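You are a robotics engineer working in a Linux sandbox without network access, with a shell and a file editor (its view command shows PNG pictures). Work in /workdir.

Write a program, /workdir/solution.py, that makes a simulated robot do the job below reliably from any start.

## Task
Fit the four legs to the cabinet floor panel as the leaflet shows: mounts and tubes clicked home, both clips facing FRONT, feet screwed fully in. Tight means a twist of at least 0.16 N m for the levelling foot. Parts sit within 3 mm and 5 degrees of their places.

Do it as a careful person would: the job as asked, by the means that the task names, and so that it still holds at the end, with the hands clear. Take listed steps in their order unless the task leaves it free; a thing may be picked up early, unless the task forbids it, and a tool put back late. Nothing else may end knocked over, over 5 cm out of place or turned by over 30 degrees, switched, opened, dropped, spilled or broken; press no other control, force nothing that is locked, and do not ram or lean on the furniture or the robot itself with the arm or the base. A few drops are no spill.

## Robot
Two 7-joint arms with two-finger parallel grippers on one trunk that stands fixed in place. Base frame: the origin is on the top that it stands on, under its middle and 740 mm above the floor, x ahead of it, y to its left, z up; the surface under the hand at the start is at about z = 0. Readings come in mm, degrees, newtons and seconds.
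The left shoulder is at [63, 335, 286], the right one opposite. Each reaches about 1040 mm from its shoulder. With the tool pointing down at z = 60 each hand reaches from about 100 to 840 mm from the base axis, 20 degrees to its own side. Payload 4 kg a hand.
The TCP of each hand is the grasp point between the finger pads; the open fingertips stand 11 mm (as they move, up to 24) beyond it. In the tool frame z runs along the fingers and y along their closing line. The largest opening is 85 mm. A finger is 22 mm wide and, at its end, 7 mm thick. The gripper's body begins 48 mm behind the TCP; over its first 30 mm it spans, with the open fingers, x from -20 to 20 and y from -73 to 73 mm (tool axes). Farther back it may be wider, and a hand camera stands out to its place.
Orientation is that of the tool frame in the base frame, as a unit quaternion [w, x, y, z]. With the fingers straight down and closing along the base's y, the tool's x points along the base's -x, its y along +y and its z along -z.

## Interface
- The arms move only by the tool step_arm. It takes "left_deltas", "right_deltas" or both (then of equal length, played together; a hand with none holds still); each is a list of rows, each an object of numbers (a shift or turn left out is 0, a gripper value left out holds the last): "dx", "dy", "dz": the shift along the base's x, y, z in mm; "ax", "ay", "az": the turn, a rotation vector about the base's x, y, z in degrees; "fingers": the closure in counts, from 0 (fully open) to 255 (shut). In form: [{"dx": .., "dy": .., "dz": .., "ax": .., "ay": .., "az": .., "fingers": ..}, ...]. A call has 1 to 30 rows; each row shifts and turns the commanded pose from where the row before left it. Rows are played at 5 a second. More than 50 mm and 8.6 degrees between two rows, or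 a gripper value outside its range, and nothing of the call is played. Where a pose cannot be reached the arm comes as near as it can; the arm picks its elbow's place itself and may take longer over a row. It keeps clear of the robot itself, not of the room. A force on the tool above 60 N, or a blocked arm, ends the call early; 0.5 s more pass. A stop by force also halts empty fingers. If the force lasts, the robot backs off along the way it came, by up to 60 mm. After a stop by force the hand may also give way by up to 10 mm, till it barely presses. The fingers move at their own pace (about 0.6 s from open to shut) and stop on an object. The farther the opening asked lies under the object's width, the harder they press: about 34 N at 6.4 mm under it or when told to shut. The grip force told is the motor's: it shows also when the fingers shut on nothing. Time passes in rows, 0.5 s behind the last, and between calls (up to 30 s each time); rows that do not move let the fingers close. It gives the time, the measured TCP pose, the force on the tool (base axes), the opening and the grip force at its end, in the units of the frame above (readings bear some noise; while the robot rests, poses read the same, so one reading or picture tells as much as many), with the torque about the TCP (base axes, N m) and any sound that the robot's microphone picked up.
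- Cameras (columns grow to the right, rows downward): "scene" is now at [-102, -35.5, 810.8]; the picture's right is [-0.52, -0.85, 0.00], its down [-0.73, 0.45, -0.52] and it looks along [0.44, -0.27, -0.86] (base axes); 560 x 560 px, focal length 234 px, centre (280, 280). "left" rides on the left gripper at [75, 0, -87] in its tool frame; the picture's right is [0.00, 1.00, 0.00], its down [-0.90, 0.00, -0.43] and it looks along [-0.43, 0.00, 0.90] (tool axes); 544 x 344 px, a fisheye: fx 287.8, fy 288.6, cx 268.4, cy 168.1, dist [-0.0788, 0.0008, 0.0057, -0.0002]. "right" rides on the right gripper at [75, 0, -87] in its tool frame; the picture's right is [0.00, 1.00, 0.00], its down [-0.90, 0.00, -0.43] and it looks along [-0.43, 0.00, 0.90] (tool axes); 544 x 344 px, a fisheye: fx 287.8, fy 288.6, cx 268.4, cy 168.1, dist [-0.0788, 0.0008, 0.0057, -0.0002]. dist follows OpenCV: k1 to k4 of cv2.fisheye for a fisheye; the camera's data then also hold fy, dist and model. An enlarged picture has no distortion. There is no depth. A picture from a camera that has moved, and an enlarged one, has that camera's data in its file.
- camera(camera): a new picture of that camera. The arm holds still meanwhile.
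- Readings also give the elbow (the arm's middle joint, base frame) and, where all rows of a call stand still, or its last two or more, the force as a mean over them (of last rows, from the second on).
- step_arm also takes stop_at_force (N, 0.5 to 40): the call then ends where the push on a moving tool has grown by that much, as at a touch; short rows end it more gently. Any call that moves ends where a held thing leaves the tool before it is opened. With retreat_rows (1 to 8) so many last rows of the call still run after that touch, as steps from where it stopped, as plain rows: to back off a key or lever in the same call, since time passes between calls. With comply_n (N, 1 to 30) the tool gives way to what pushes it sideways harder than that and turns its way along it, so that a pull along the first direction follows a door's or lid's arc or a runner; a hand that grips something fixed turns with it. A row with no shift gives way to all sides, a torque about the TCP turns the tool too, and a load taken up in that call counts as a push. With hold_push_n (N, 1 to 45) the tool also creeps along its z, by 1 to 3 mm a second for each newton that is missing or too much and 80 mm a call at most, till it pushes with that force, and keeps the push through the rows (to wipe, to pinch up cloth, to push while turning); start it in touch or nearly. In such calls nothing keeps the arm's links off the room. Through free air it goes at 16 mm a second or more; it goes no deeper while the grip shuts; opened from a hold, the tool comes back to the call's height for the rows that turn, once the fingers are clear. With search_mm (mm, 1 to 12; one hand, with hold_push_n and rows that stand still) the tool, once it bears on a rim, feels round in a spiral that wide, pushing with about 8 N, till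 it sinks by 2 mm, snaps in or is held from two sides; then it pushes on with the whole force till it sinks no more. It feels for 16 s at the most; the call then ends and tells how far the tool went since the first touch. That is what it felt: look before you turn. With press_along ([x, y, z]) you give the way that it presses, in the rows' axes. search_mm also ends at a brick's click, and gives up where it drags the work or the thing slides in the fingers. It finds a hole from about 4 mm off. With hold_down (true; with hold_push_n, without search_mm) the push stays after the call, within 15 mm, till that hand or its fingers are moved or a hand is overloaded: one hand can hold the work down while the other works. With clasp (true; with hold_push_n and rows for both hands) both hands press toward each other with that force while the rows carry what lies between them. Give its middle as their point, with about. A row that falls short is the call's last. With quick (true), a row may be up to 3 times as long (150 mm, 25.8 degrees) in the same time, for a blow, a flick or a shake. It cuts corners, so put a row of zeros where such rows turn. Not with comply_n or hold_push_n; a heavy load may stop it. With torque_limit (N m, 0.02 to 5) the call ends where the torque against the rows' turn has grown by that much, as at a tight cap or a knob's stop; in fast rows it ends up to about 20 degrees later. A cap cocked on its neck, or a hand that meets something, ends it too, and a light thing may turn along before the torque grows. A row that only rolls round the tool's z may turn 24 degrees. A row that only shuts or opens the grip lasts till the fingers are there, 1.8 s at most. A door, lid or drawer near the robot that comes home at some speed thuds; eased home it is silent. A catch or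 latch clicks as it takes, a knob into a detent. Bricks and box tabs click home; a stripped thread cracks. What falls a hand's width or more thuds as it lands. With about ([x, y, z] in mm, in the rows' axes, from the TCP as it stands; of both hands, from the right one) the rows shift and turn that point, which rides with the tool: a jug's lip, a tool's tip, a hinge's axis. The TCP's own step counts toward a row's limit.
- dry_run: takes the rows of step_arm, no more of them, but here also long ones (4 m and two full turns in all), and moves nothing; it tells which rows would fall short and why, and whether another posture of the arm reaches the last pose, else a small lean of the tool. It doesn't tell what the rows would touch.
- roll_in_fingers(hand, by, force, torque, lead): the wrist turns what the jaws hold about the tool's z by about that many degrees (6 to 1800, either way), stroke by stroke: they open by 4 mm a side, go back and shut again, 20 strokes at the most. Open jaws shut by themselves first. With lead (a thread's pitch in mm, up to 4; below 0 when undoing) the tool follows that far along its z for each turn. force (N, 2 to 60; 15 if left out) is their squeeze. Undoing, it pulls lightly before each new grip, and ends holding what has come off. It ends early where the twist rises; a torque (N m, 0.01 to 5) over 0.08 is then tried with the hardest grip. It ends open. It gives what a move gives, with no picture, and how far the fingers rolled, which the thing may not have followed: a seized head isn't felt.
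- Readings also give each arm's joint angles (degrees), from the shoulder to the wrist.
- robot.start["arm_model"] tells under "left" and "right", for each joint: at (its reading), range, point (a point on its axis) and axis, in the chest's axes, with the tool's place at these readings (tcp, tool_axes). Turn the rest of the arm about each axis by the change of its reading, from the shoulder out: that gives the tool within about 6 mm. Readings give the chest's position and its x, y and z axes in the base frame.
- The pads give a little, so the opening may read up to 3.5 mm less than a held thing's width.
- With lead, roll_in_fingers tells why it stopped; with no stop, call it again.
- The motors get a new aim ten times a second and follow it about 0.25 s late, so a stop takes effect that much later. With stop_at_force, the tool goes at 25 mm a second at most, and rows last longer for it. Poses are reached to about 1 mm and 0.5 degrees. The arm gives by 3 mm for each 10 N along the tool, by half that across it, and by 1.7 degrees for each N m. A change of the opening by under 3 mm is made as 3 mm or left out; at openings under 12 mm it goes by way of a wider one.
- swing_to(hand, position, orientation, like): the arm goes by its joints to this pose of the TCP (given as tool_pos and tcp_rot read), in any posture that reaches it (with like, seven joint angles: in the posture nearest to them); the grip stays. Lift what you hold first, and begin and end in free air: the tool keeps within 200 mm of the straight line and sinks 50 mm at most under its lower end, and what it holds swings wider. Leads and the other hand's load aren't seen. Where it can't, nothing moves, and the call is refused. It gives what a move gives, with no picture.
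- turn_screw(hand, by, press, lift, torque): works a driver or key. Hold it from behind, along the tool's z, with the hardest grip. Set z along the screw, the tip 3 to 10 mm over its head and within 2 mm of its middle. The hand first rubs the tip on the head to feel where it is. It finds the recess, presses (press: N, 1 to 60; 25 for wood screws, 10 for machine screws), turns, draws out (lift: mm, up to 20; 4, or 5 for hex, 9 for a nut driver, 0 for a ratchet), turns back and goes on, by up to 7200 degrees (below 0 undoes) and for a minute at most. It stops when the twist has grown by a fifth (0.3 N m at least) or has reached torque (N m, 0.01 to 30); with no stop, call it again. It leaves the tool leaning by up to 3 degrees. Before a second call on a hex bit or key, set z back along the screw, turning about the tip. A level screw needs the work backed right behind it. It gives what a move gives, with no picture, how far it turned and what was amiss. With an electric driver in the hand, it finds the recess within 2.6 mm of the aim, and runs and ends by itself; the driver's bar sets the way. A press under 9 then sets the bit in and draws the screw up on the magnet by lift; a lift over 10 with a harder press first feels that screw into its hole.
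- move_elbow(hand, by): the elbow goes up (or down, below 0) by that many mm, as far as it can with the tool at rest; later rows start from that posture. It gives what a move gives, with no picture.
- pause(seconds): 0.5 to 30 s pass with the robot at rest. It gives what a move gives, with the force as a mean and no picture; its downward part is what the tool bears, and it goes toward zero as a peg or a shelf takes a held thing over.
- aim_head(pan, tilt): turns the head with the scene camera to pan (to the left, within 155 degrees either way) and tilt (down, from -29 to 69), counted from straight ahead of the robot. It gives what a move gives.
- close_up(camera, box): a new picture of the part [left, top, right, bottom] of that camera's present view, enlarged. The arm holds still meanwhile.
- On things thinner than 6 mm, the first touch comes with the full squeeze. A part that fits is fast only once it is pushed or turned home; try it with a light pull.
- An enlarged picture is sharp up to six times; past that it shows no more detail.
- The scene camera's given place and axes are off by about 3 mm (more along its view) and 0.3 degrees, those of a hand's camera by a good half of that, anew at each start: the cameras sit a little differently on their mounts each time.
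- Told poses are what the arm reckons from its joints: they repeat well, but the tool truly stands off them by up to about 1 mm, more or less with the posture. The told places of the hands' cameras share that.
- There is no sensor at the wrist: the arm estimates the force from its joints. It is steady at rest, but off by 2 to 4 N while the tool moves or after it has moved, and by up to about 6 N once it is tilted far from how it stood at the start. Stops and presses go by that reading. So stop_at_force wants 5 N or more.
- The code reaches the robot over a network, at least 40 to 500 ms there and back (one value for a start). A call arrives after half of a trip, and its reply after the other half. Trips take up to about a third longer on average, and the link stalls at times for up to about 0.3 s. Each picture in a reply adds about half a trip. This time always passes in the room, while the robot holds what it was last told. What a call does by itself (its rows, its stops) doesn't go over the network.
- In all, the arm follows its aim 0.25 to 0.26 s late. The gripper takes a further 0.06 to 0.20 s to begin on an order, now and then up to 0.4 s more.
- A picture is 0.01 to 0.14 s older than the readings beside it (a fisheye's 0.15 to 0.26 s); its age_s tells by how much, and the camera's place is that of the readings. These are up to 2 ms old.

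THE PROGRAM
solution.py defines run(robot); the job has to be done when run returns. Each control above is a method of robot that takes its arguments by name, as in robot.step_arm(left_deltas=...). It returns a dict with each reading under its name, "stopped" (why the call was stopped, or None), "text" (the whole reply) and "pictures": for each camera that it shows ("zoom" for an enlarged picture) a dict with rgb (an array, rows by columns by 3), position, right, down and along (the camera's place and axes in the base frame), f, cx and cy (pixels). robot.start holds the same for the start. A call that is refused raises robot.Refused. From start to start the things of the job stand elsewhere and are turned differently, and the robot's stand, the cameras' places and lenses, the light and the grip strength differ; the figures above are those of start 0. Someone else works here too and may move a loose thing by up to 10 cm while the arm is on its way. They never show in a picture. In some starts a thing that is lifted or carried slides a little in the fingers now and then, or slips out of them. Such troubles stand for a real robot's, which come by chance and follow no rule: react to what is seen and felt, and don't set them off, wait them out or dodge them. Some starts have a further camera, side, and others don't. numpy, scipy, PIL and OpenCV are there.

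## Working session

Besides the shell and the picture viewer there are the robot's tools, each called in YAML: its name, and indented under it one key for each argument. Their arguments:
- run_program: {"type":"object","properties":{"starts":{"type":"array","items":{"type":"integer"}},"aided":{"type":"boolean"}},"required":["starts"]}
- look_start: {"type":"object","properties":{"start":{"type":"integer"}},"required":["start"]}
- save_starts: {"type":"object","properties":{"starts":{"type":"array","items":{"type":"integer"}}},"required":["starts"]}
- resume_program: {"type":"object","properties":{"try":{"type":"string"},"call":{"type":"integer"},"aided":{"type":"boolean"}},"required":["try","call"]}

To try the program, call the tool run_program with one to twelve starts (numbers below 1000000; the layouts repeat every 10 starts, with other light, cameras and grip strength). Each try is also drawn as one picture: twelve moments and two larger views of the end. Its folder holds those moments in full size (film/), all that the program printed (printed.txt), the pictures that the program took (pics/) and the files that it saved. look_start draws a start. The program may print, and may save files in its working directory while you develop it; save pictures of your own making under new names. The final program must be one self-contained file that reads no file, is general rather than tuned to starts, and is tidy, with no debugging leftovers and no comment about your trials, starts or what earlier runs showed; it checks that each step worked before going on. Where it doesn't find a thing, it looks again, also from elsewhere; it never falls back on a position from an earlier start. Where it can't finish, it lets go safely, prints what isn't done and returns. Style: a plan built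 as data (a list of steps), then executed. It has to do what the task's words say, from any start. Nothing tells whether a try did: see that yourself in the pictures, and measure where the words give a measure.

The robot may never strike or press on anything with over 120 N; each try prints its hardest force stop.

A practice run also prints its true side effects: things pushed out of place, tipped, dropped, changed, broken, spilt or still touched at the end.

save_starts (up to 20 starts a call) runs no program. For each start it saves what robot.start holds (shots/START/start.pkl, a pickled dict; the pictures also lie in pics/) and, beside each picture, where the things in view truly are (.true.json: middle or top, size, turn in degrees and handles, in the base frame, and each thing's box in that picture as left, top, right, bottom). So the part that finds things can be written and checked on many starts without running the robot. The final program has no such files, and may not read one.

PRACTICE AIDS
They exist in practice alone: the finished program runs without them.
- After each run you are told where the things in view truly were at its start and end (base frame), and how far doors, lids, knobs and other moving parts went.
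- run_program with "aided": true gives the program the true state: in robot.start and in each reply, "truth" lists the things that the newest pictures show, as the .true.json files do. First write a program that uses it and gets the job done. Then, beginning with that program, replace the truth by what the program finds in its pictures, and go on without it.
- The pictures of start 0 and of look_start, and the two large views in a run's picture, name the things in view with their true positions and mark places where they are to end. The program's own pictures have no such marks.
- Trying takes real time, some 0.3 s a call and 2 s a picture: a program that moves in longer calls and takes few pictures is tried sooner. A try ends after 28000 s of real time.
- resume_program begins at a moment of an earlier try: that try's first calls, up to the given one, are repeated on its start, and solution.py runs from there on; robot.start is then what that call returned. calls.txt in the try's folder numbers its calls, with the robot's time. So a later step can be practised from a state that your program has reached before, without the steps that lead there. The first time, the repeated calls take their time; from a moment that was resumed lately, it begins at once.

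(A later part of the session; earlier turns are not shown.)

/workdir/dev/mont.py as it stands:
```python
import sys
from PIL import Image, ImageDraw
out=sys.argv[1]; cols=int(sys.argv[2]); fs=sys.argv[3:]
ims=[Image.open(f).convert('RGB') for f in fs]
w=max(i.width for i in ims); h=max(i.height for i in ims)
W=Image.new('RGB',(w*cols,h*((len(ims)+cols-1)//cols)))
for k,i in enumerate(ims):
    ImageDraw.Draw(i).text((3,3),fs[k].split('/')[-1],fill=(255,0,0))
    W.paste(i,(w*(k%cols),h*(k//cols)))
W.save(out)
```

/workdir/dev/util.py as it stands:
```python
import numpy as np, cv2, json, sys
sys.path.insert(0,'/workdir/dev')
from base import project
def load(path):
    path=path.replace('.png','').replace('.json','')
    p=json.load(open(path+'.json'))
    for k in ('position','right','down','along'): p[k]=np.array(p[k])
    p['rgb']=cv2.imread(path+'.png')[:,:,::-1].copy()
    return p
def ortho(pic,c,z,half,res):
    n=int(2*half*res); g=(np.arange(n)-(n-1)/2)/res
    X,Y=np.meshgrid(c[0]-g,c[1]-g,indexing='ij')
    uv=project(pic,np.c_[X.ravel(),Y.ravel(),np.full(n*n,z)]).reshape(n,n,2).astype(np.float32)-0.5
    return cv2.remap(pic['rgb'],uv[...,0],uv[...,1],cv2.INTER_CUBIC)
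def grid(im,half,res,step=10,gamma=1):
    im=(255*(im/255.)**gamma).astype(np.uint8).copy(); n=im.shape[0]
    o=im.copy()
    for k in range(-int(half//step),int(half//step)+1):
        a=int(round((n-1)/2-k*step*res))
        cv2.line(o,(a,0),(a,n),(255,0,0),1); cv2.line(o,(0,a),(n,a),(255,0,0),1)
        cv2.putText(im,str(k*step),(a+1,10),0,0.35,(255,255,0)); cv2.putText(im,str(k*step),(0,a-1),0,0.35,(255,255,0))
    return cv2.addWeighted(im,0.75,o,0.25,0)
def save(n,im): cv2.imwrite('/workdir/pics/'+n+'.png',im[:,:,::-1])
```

View /workdir/pics/m.png

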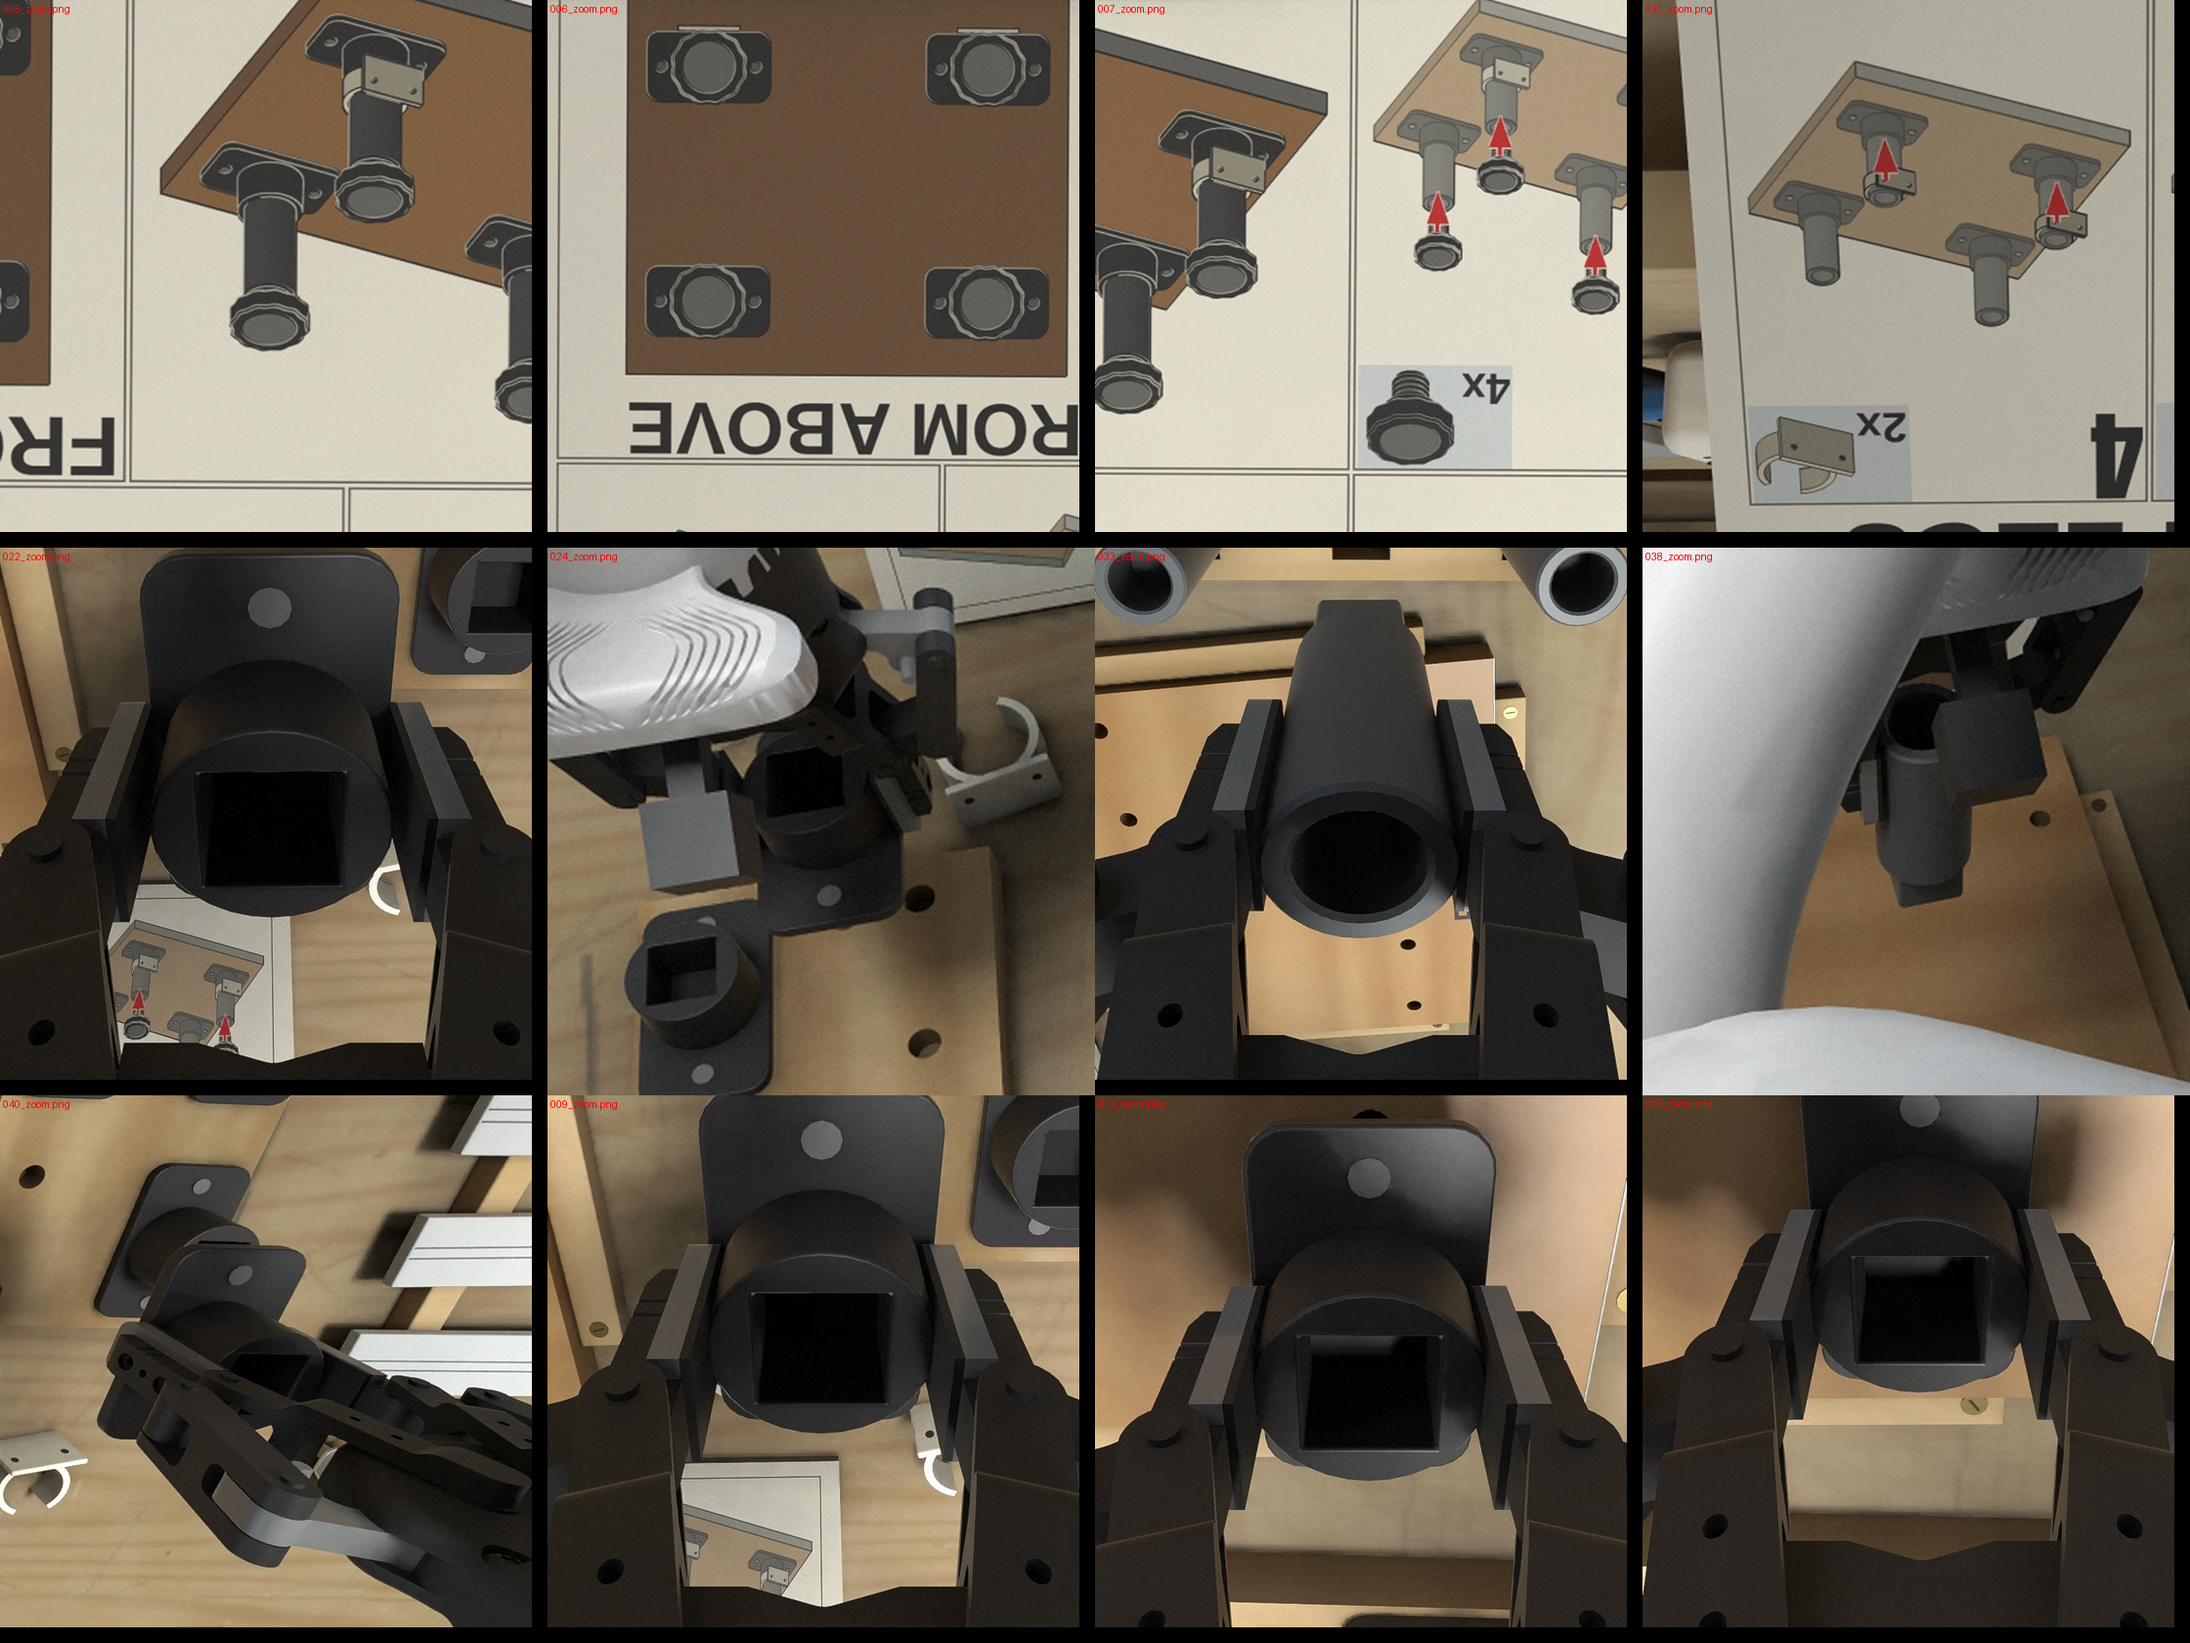

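View /workdir/pics/m0.png

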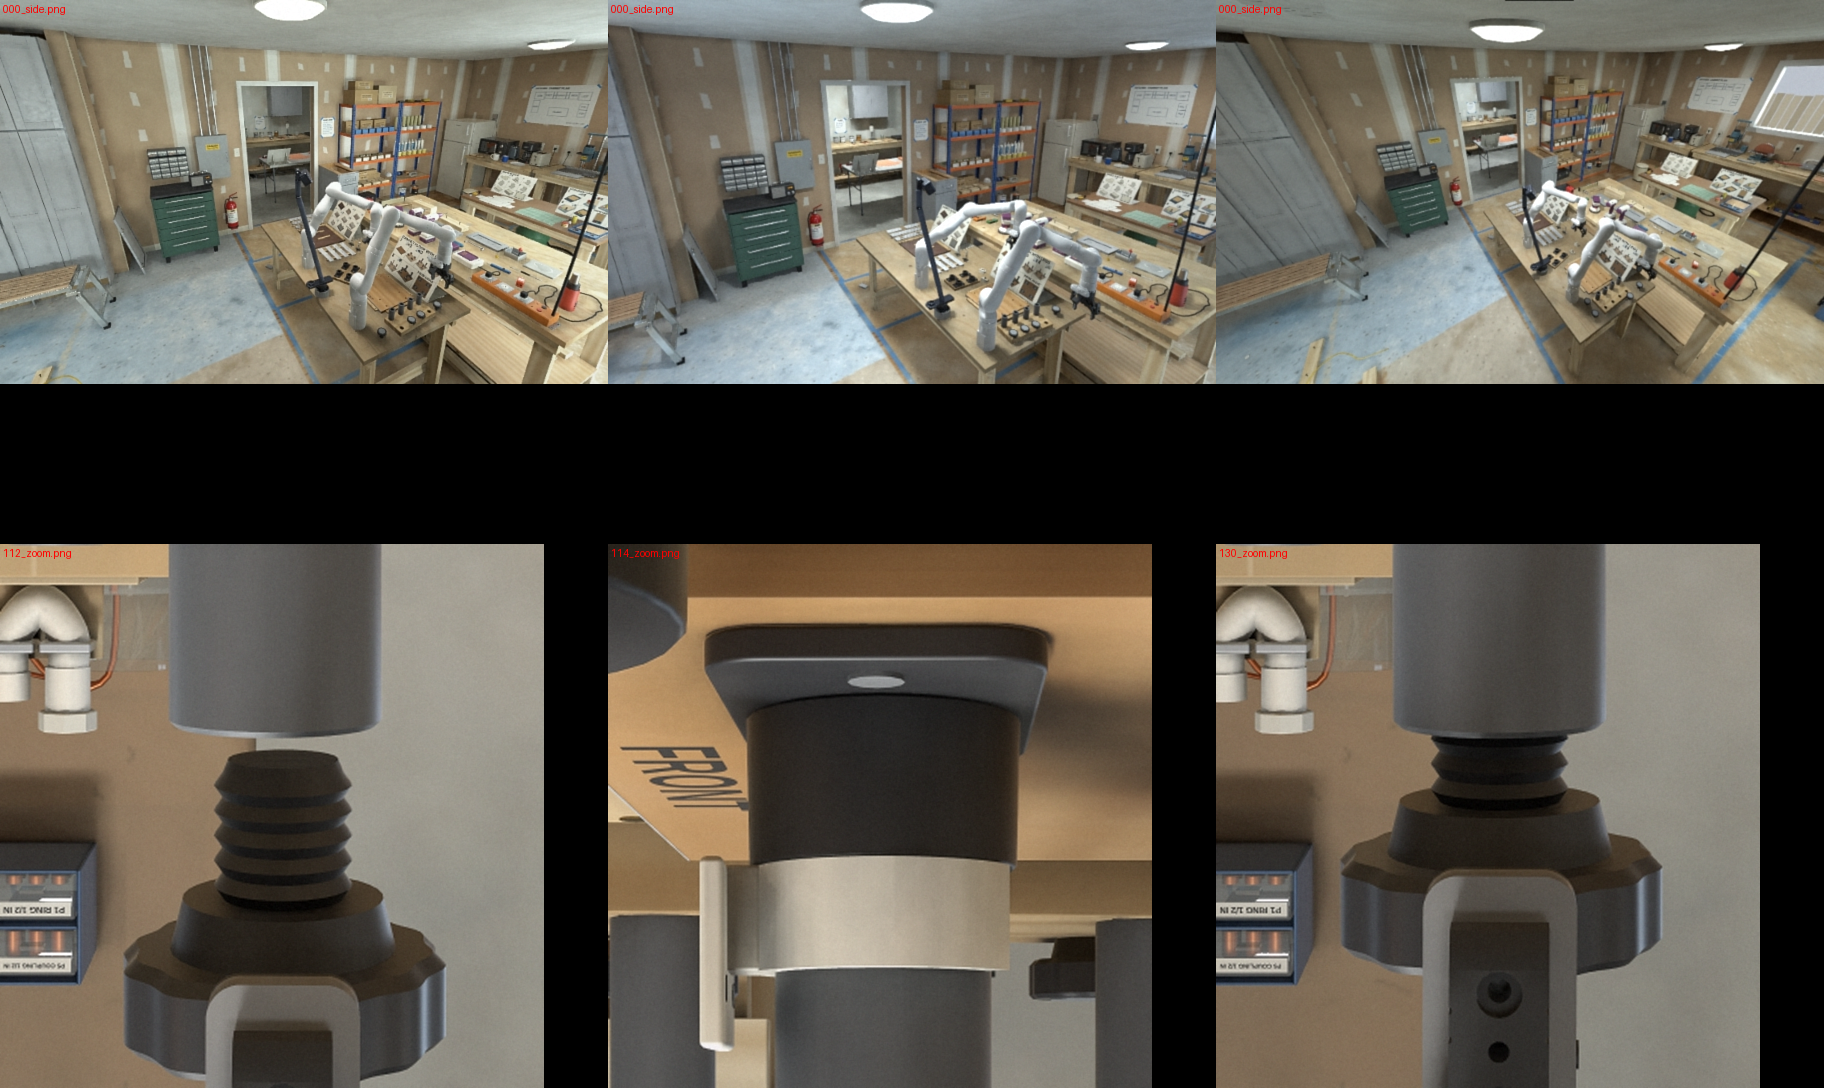

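```bash
cd /workdir; for r in 008 009 010; do echo "=== $r"; sed -n '/^def run/,$p' runs/${r}_start2/solution.py; cut -c1-170 runs/${r}_start2/printed.txt | awk 'NR<=28'; done
```

```text
=== 008
def run(robot):
    s=R(robot)
    P=[295,15]
    import time
    for k in range(2):
        t=time.time()
        rep=s.upd(robot.roll_in_fingers(hand='right',by=1500,force=15,torque=0.3,lead=4)); s.say('right','roll',rep); print(extra(rep),time.time()-t)
        look(s,'left',[295,15,130],40); tr(s,P)
    s.move('right',[295,15,200],fingers=255)
    s.move('right',[295,15,170])
    do(s,'right',[{'dz':-2}]*20,stop_at_force=6); tr(s,P)
    do(s,'right',[{}]*5,hold_push_n=25); tr(s,P)
    s.move('right',[295,15,200],fingers=0)
    look(s,'left',[295,15,130],40)
    look(s,'left',[295,15,40],40); tr(s,P)
roll right [295.   15.6 155.7] [84.4 -0.1  0.5] F [0.5, 1.1, -1.2] T [-0.33, 0.07, -0.09] w 51.6 28.0 J [85.7, 29.2, 43.7, 106.2, -25.1, 54.6, -126.3] stop it has come of
['heard: pop', 'fingers rolled: 276.0', 'strokes: 3', 'stopped: it has come off its thread and is still held'] 12.145352840423584
    truth [(' clip', [291.0, 16.0, 64.0], -93.0, 0, [50.0, 78.0]), ('mount', [295.0, 15.0, 30.0], 91.0, 0, [10.0, 50.0]), (' tube', [295.0, 15.0, 75.0], 1.0, 0, [30.0, 12
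roll right [294.6  14.9 148. ] [14.6 -0.3  0.2] F [-0.2, 1.4, -0.9] T [-0.44, -0.08, 0.01] w 75.1 0.0 J [101.4, 43.5, 74.4, 107.8, -46.5, 66.3, -175.2] stop None t 214.8 
['fingers rolled: 790.0', 'strokes: 5'] 42.2480833530426
    truth [(' clip', [290.0, 16.0, 63.0], -96.0, 0, [49.0, 77.0]), ('mount', [295.0, 15.0, 29.0], 89.0, 0, [9.0, 49.0]), (' tube', [295.0, 15.0, 74.0], -2.0, 0, [29.0, 11
move right [294.8  14.9 199.4] [14.6 -0.4  0.1] F [-0.3, 0.6, -1.5] T [-0.25, -0.04, -0.1] w 0.0 20.5 J [105.2, 43.5, 84.4, 103.4, -45.0, 76.1, -175.2] stop None t 216.8 
move right [295.8  15.3 169.6] [14.6 -0.5 -0.1] F [-0.5, 0.8, 0.1] T [-0.28, -0.05, -0.09] w 0.0 20.4 J [104.4, 48.3, 85.0, 106.0, -50.2, 75.3, -170.8] stop None t 217.6 
do right [295.7  15.2 166.2] [14.6 -0.5  0.1] F [1.1, 1.5, 1.0] T [-0.41, 0.17, -0.04] w 0.0 18.2 J [104.3, 48.4, 84.6, 106.4, -50.6, 74.8, -170.7] stop stopped in row 5 
    ["stopped in row 5 (right hand): the force on the tool changed by as much as was asked; the commanded pose now lies on the row's line, as far along as the tool got"]
    truth [(' clip', [290.0, 16.0, 63.0], -96.0, 0, [49.0, 77.0]), ('mount', [295.0, 15.0, 29.0], 89.0, 0, [9.0, 49.0]), (' tube', [295.0, 15.0, 74.0], -2.0, 0, [29.0, 11
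do right [296.   15.8 164.6] [14.6 -0.3  0.3] F [-3.0, -1.3, 25.1] T [-0.6, 0.28, 0.03] w 0.0 17.8 J [103.9, 48.4, 84.2, 106.4, -50.8, 74.8, -170.4] stop None t 220.9 {}
    []
    truth [(' clip', [290.0, 16.0, 62.0], -96.0, 0, [48.0, 76.0]), ('mount', [295.0, 15.0, 28.0], 89.0, 0, [8.0, 48.0]), (' tube', [295.0, 16.0, 73.0], -2.0, 0, [28.0, 11
move right [294.5  14.1 188.9] [14.5 -0.3  0.2] F [0.5, 0.5, -2.2] T [-0.18, 0.03, -0.06] w 85.2 0.1 J [105.4, 49.0, 89.6, 104.6, -50.3, 79.9, -170.0] stop None t 222.2 {
    truth [(' clip', [290.0, 16.0, 62.0], -96.0, 0, [48.0, 76.0]), ('mount', [295.0, 15.0, 28.0], 89.0, 0, [8.0, 48.0]), (' tube', [295.0, 15.0, 73.0], -2.0, 0, [28.0, 11
=== 009
def run(robot):
    s=R(robot); h='right'
    P=[295,15]
    s.move(h,[295,15.3,190],ori(180),fingers=30)
    s.move(h,[295,15.3,146],ori(180),mm=20)
    s.step(h,[{'fingers':255}]); brief(s,h,'grip',P)
    for k in range(7):
        s.step(h,[{'dz':0.6},{},{},{}]); brief(s,h,'pull',P)
    for k in range(9):
        s.step(h,[{'dz':-0.7},{},{},{}]); brief(s,h,'push',P)
        if s.last['right_ft_force'][2]>30: break
    s.step(h,[{}]*4,hold_push_n=30); brief(s,h,'hold',P)
    s.step(h,[{}]*4,hold_push_n=2); brief(s,h,'hold',P)
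    for k in range(7):
        s.step(h,[{'dz':0.6},{},{},{}]); brief(s,h,'pull',P)
    s.step(h,[{}]*4,hold_push_n=20); brief(s,h,'hold',P)
    s.step(h,[{}]*4,hold_push_n=5); brief(s,h,'hold',P)
    for k in range(25):
        s.step(h,[{'az':-2},{},{},{}]); brief(s,h,'turn',P)
move right [293.9  14.5 189.1] [-179.9   -0.2   -0. ] F [2.0, 0.0, -1.8] T [-0.21, 0.34, -0.11] w 75.1 0.0 J [88.8, 26.6, 47.3, 103.6, -22.6, 59.7, -32.7] stop None t 227
move right [295.4  15.2 145.5] [179.9   0.3  -0.3] F [-0.7, 1.9, 0.7] T [-0.53, -0.07, -0.04] w 75.1 0.0 J [86.5, 30.2, 44.3, 107.6, -26.2, 52.3, -29.8] stop None t 229.1
grip [295.5  15.2 145.7] 179.9 F [-0.8, 1.9, 0.5] T [-0.52, -0.07, -0.02] w 51.1 [] clip[290, 16, 62]-96/0 ount[295, 15, 28]89/0 tube[295, 15, 73]-2/0 foot[295, 15, 119]-
pull [295.5  15.2 145.7] 179.9 F [-0.8, 1.9, 0.5] T [-0.53, -0.07, -0.03] w 51.1 [] clip[290, 16, 62]-96/0 ount[295, 15, 28]89/0 tube[295, 15, 73]-2/0 foot[295, 15, 119]-
pull [295.5  15.  146.9] 179.9 F [-0.4, 0.9, 0.7] T [-0.35, -0.03, 0.01] w 51.1 [] clip[290, 16, 63]-96/0 ount[295, 15, 29]89/0 tube[295, 15, 74]-2/0 foot[295, 15, 120]-8
pull [295.5  15.  146.9] 179.9 F [-0.2, 1.1, 0.0] T [-0.35, -0.04, 0.01] w 51.1 [] clip[290, 16, 63]-96/0 ount[295, 15, 29]89/0 tube[295, 15, 74]-2/0 foot[295, 15, 120]-8
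pull [295.6  15.  147.7] 179.9 F [-0.2, 1.1, -1.8] T [-0.35, -0.04, 0.04] w 51.1 [] clip[290, 16, 64]-96/0 ount[295, 15, 30]89/0 tube[295, 15, 75]-2/0 foot[295, 15, 121]-
pull [295.4  15.2 148.3] 179.9 F [0.3, 1.0, -1.8] T [-0.34, 0.04, 0.04] w 51.1 [] clip[290, 16, 65]-96/0 ount[295, 15, 31]89/0 tube[295, 15, 76]-2/0 foot[295, 15, 121]-81
pull [295.7  14.8 149. ] 179.9 F [0.2, 1.2, -1.9] T [-0.36, 0.04, 0.06] w 51.1 [] clip[290, 16, 65]-96/0 ount[295, 15, 31]89/0 tube[295, 15, 76]-2/0 foot[295, 15, 122]-81
pull [295.4  15.1 149.4] 179.9 F [0.1, 1.2, -2.2] T [-0.36, 0.01, 0.04] w 51.1 [] clip[290, 16, 66]-96/0 ount[295, 15, 32]89/0 tube[295, 15, 77]-2/0 foot[295, 15, 122]-81
push [295.4  15.  149. ] 179.9 F [0.2, 1.3, -2.1] T [-0.38, 0.04, 0.03] w 51.1 [] clip[290, 16, 65]-96/0 ount[295, 15, 31]89/0 tube[295, 15, 76]-2/0 foot[295, 15, 122]-81
push [295.5  15.  147.7] 179.9 F [0.0, 1.5, -2.1] T [-0.39, 0.01, 0.04] w 51.1 [] clip[290, 16, 64]-96/0 ount[295, 15, 30]89/0 tube[295, 15, 75]-2/0 foot[295, 15, 121]-81
push [295.5  15.  147.4] 179.9 F [0.3, 1.4, -2.2] T [-0.39, 0.06, 0.04] w 51.1 [] clip[290, 16, 64]-96/0 ount[295, 15, 30]89/0 tube[295, 15, 75]-2/0 foot[295, 15, 120]-81
push [295.4  14.9 147.3] 179.9 F [0.2, 1.3, -1.8] T [-0.38, 0.04, 0.03] w 51.1 [] clip[290, 16, 63]-96/0 ount[295, 15, 29]89/0 tube[295, 15, 74]-2/0 foot[295, 15, 120]-81
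push [295.4  15.  147.2] 179.9 F [-0.1, 0.9, 1.6] T [-0.4, 0.06, 0.04] w 51.1 [] clip[290, 16, 63]-96/0 ount[295, 15, 29]89/0 tube[295, 15, 74]-2/0 foot[295, 15, 120]-81/
push [295.5  15.  147.2] 179.9 F [0.1, 0.9, 1.5] T [-0.38, 0.07, 0.04] w 51.1 [] clip[290, 16, 63]-96/0 ount[295, 15, 29]89/0 tube[295, 15, 74]-2/0 foot[295, 15, 120]-81/
push [295.6  15.2 147.2] 179.9 F [-0.3, 0.6, 3.9] T [-0.43, 0.08, 0.04] w 51.1 [] clip[291, 16, 63]-96/0 ount[295, 15, 29]89/0 tube[295, 15, 74]-2/0 foot[295, 15, 120]-81
push [295.7  15.4 147.1] 180.0 F [-0.7, 0.3, 6.2] T [-0.46, 0.09, 0.06] w 51.1 [] clip[291, 16, 63]-96/0 ount[295, 15, 29]89/0 tube[295, 15, 74]-2/0 foot[296, 16, 120]-81
push [295.9  15.4 146.9] 180.0 F [-0.6, 0.3, 6.1] T [-0.44, 0.11, 0.06] w 51.1 [] clip[291, 16, 63]-96/0 ount[295, 16, 29]89/0 tube[295, 16, 74]-2/0 foot[296, 16, 120]-81
hold [296.9  16.8 145.3] 179.9 F [-1.5, -2.4, 28.8] T [-0.42, 0.17, 0.11] w 51.1 [] clip[291, 17, 63]-96/1 ount[296, 16, 29]89/1 tube[296, 16, 74]-2/1 foot[297, 17, 119]-
hold [296.3  16.4 146.3] 179.9 F [1.5, 2.4, 2.0] T [-0.12, -0.01, 0.07] w 51.1 [] clip[291, 16, 64]-96/1 ount[295, 15, 30]89/1 tube[296, 16, 75]-2/1 foot[296, 16, 120]-81
pull [296.2  16.5 146.3] 180.0 F [1.2, 2.8, 1.6] T [0.24, -0.1, 0.04] w 51.1 [] clip[290, 16, 64]-96/1 ount[295, 15, 30]89/1 tube[295, 16, 75]-2/1 foot[296, 16, 120]-81/1
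pull [296.1  16.4 146.3] 180.0 F [1.1, 2.9, 1.4] T [0.23, -0.1, 0.04] w 51.1 [] clip[290, 16, 64]-96/1 ount[295, 15, 30]89/1 tube[295, 16, 75]-2/1 foot[296, 16, 120]-81/1
pull [296.   16.4 146.3] 180.0 F [1.1, 3.1, -0.6] T [0.27, -0.07, 0.04] w 51.1 [] clip[290, 16, 64]-96/1 ount[295, 15, 30]89/1 tube[295, 16, 75]-2/1 foot[296, 16, 120]-81
pull [295.7  16.  146.7] 180.0 F [1.0, 3.3, -2.4] T [0.29, -0.1, 0.03] w 51.1 [] clip[290, 16, 64]-96/1 ount[295, 15, 30]89/1 tube[295, 16, 75]-2/1 foot[295, 16, 120]-81/
pull [295.3  15.8 146.9] -179.9 F [0.8, 3.0, -2.5] T [0.27, -0.1, 0.04] w 51.1 [] clip[290, 16, 64]-96/1 ount[295, 15, 30]89/1 tube[295, 15, 75]-2/1 foot[295, 16, 121]-81
pull [295.2  15.8 146.9] -179.9 F [0.7, 3.0, -2.3] T [0.26, -0.09, 0.04] w 51.1 [] clip[290, 16, 64]-96/1 ount[295, 15, 30]89/1 tube[295, 15, 75]-2/1 foot[295, 16, 121]-8
pull [295.2  15.6 147.9] 180.0 F [-0.5, 2.3, -2.3] T [0.09, -0.05, 0.04] w 51.1 [] clip[290, 15, 65]-96/1 ount[294, 14, 31]89/1 tube[295, 15, 76]-2/1 foot[295, 16, 122]-8
=== 010
def run(robot):
    s=R(robot); h='right'
    P=[295,15]
    s.move(h,[295,15.3,190],ori(180),fingers=30)
    s.move(h,[295,15.3,146],ori(180),mm=20)
    s.step(h,[{'fingers':255}]); brief(s,h,'grip',P)
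    def heard(): return 'snap' in s.last['text']
    def pull():
        s.step(h,[{}]*4,hold_push_n=2); brief(s,h,'hold',P)
        for k in range(8):
            s.step(h,[{'dz':0.7},{},{},{}]); brief(s,h,'pull',P)
            if 'pop' in s.last['text']: break
    for f in (8,12,16,20,30,40):
        s.step(h,[{}]*6,hold_push_n=f); brief(s,h,'hold',P)
        if heard(): pull(); break
    s.step(h,[{}]*4,hold_push_n=2); brief(s,h,'hold',P)
    s.step(h,[{'az':1}]*3+[{}]*3); brief(s,h,'untwist',P)
    for f in (8,12,16,20,30,40):
        s.step(h,[{}]*6,hold_push_n=f); brief(s,h,'hold',P)
        if heard(): pull(); break
    s.step(h,[{}]*4,hold_push_n=2); brief(s,h,'hold',P)
    s.step(h,[{'dz':2}]*4+[{}]*3); brief(s,h,'lift',P)
    s.step(h,[{'dz':-2}]*3+[{}]*3); brief(s,h,'lower',P)
    for f in (8,12,16,20,30,40):
        s.step(h,[{}]*6,hold_push_n=f); brief(s,h,'hold',P)
        if heard(): pull(); break
    s.step(h,[{}]*6,hold_push_n=30,search_mm=2); brief(s,h,'search',P)
    pull()
move right [293.9  14.5 189.1] [-179.9   -0.2   -0. ] F [2.0, 0.0, -1.8] T [-0.21, 0.34, -0.11] w 75.1 0.0 J [88.8, 26.6, 47.3, 103.6, -22.6, 59.7, -32.7] stop None t 227
move right [294.9  15.2 145.5] [179.9   0.3  -0.3] F [-0.1, 1.7, 0.3] T [-0.5, 0.02, -0.02] w 75.1 0.0 J [86.5, 30.2, 44.3, 107.6, -26.2, 52.4, -29.9] stop None t 229.1 {
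grip [295.   15.3 145.7] 179.9 F [-0.3, 1.8, 0.0] T [-0.51, 0.0, -0.01] w 51.1 [] clip[290, 16, 62]-96/0 ount[295, 15, 28]89/0 tube[295, 15, 73]-2/0 foot[295, 15, 119]-81
hold [295.1  15.3 145.7] 179.9 F [-1.8, -0.1, 9.1] T [-0.61, 0.03, -0.02] w 51.1 [] clip[290, 16, 62]-96/0 ount[295, 15, 28]89/0 tube[295, 15, 73]-2/0 foot[295, 15, 119]-
hold [295.1  15.4 145.7] 179.9 F [-2.3, -0.5, 11.5] T [-0.64, 0.03, -0.02] w 51.1 [] clip[290, 16, 62]-96/0 ount[295, 15, 28]89/0 tube[295, 15, 73]-2/0 foot[295, 15, 119]
hold [295.2  15.4 145.6] 179.9 F [-2.9, -1.4, 15.9] T [-0.67, 0.05, -0.01] w 51.1 [] clip[291, 16, 62]-96/0 ount[295, 15, 28]89/0 tube[295, 15, 73]-2/0 foot[295, 15, 119]
hold [295.2  15.5 145.6] 179.9 F [-3.4, -2.0, 18.2] T [-0.7, 0.06, -0.01] w 51.1 [] clip[291, 16, 62]-96/0 ount[295, 15, 28]89/0 tube[295, 15, 73]-2/0 foot[296, 15, 119]-
hold [295.7  15.6 144.2] 179.9 F [-6.2, -4.1, 27.9] T [-0.78, -0.04, -0.03] w 51.1 [] clip[291, 16, 62]-96/0 ount[295, 15, 28]89/0 tube[296, 15, 73]-2/0 foot[296, 16, 119
hold [297.5  15.8 129.2] 179.9 F [-2.0, -5.0, 29.7] T [-0.49, 0.06, 0.01] w 50.9 [] clip[291, 16, 62]-96/0 ount[296, 15, 28]89/0 tube[296, 16, 73]-2/0 foot[296, 16, 119]-
hold [296.1  15.7 129.4] 179.9 F [2.2, 1.6, 2.5] T [-0.22, -0.13, -0.05] w 50.9 [] clip[290, 16, 62]-96/0 ount[295, 15, 28]89/0 tube[295, 15, 73]-2/0 foot[294, 15, 119]-8
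untwist [295.7  15.7 129.5] -177.4 F [1.8, 2.9, 2.6] T [-0.02, 0.05, -0.14] w 50.9 [] clip[290, 16, 62]-95/1 ount[295, 15, 28]91/1 tube[295, 15, 73]0/1 foot[294, 15, 119]
hold [296.1  15.7 129.4] -177.4 F [2.4, 1.9, 8.7] T [-0.11, 0.17, -0.08] w 50.9 [] clip[290, 16, 62]-95/0 ount[295, 15, 28]91/0 tube[295, 15, 73]0/0 foot[294, 15, 119]-78
hold [296.9  15.6 129.2] -177.5 F [1.8, 0.9, 12.9] T [-0.16, 0.24, -0.08] w 50.9 [] clip[290, 16, 62]-95/0 ount[295, 15, 28]91/0 tube[295, 15, 73]0/0 foot[295, 15, 119]-7
hold [296.9  15.6 129.2] -177.5 F [1.0, 0.4, 15.4] T [-0.19, 0.21, -0.08] w 50.9 [] clip[290, 16, 62]-95/0 ount[295, 15, 28]91/0 tube[295, 15, 73]0/0 foot[295, 15, 119]-7
hold [297.   15.6 129.1] -177.4 F [0.3, -0.6, 19.9] T [-0.25, 0.21, -0.07] w 50.9 [] clip[290, 16, 62]-95/0 ount[295, 15, 28]91/0 tube[295, 15, 73]0/0 foot[295, 15, 119]-
hold [297.2  15.6 126.9] -177.4 F [-1.9, -2.6, 29.0] T [-0.3, 0.14, -0.03] w 50.9 [] clip[290, 16, 62]-95/0 ount[295, 15, 28]91/0 tube[295, 15, 73]0/0 foot[295, 15, 119]-
hold [297.1  16.2 108.6] -177.3 F [-3.0, -3.6, 35.8] T [-0.52, 0.06, 0.01] w 50.9 ['heard: snap'] clip[291, 16, 62]-95/0 ount[295, 16, 28]90/0 tube[295, 16, 73]0/0 foot[2
hold [296.9  16.  108.7] -177.3 F [2.8, 3.8, 1.5] T [-0.22, -0.09, -0.02] w 50.9 [] clip[291, 16, 62]-95/0 ount[295, 16, 28]90/0 tube[295, 16, 73]0/0 foot[295, 16, 119]-7
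pull [296.6  15.9 108.8] -177.3 F [3.3, 3.9, -0.5] T [-0.19, -0.01, -0.01] w 50.9 [] clip[290, 15, 62]-95/0 ount[295, 16, 28]91/0 tube[295, 16, 73]0/0 foot[295, 16, 119]-
pull [296.6  15.9 108.8] -177.3 F [3.3, 3.8, -0.5] T [-0.2, -0.03, -0.01] w 50.9 [] clip[290, 15, 62]-95/0 ount[295, 16, 28]91/0 tube[295, 16, 73]0/0 foot[295, 16, 119]-7
pull [295.5  14.9 108.8] -177.1 F [2.2, 3.1, -1.0] T [-0.38, 0.04, 0.06] w 50.4 [] clip[289, 14, 62]-95/0 ount[294, 15, 28]91/0 tube[294, 15, 73]0/0 foot[294, 15, 119]-78
pull [295.6  14.8 109.5] -177.1 F [1.5, 2.6, -2.4] T [-0.42, 0.05, 0.03] w 50.4 [] clip[289, 14, 63]-95/0 ount[294, 14, 29]91/0 tube[294, 15, 74]0/0 foot[294, 15, 119]-78
pull [295.6  14.8 109.5] -177.1 F [1.5, 2.5, -2.4] T [-0.45, 0.04, 0.02] w 50.4 [] clip[289, 14, 63]-95/0 ount[294, 14, 29]91/0 tube[294, 15, 74]0/0 foot[294, 15, 119]-78
pull [295.8  14.7 110.4] -177.3 F [1.5, 2.0, -3.4] T [-0.37, 0.05, 0.01] w 50.4 [] clip[289, 14, 63]-95/0 ount[294, 15, 29]91/0 tube[294, 15, 75]0/0 foot[294, 15, 120]-78
pull [295.7  15.3 111.1] -177.3 F [0.8, 2.7, -3.4] T [-0.23, 0.03, -0.07] w 50.4 [] clip[289, 15, 65]-95/0 ount[294, 15, 31]91/0 tube[294, 15, 76]0/0 foot[294, 15, 121]-7
pull [295.7  15.1 112.2] -177.3 F [1.5, 1.6, -3.6] T [-0.22, 0.05, -0.08] w 50.4 [] clip[289, 15, 65]-95/1 ount[294, 15, 31]91/1 tube[294, 15, 76]0/0 foot[294, 15, 122]-7
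hold [295.5  15.9 109.1] -177.3 F [-0.4, 1.4, 1.5] T [-0.29, -0.07, -0.05] w 50.4 [] clip[289, 16, 62]-95/0 ount[294, 16, 28]91/0 tube[294, 16, 73]0/0 foot[294, 16, 119]-
lift [295.6  15.1 112.2] -177.3 F [2.2, 1.8, -5.9] T [-0.02, 0.13, -0.06] w 50.4 [] clip[289, 15, 65]-95/1 ount[294, 15, 31]91/1 tube[294, 15, 76]0/0 foot[294, 15, 122]-7
```

```bash
cd /workdir/dev; cat > t3.py <<'E'
from util import *
import glob
d='/workdir/runs/003_start2/pics/'
a=grid(ortho(load(d+'014_zoom'),(478,139),18,36,10),36,10,5)
b=grid(ortho(load(d+'014_zoom'),(478,139),28,36,10),36,10,5)
c=grid(ortho(load(d+'026_zoom'),(368,-396),52.5,36,10),36,10,5)
save('m',np.hstack([a,b,c]))
E
python3 t3.py; cd ..; python3 dev/mont.py pics/m0.png 4 $(ls runs/006_start2/pics/{060,065,069,074,077,085,096,102}_zoom.png)
```

```text
(no output)
```

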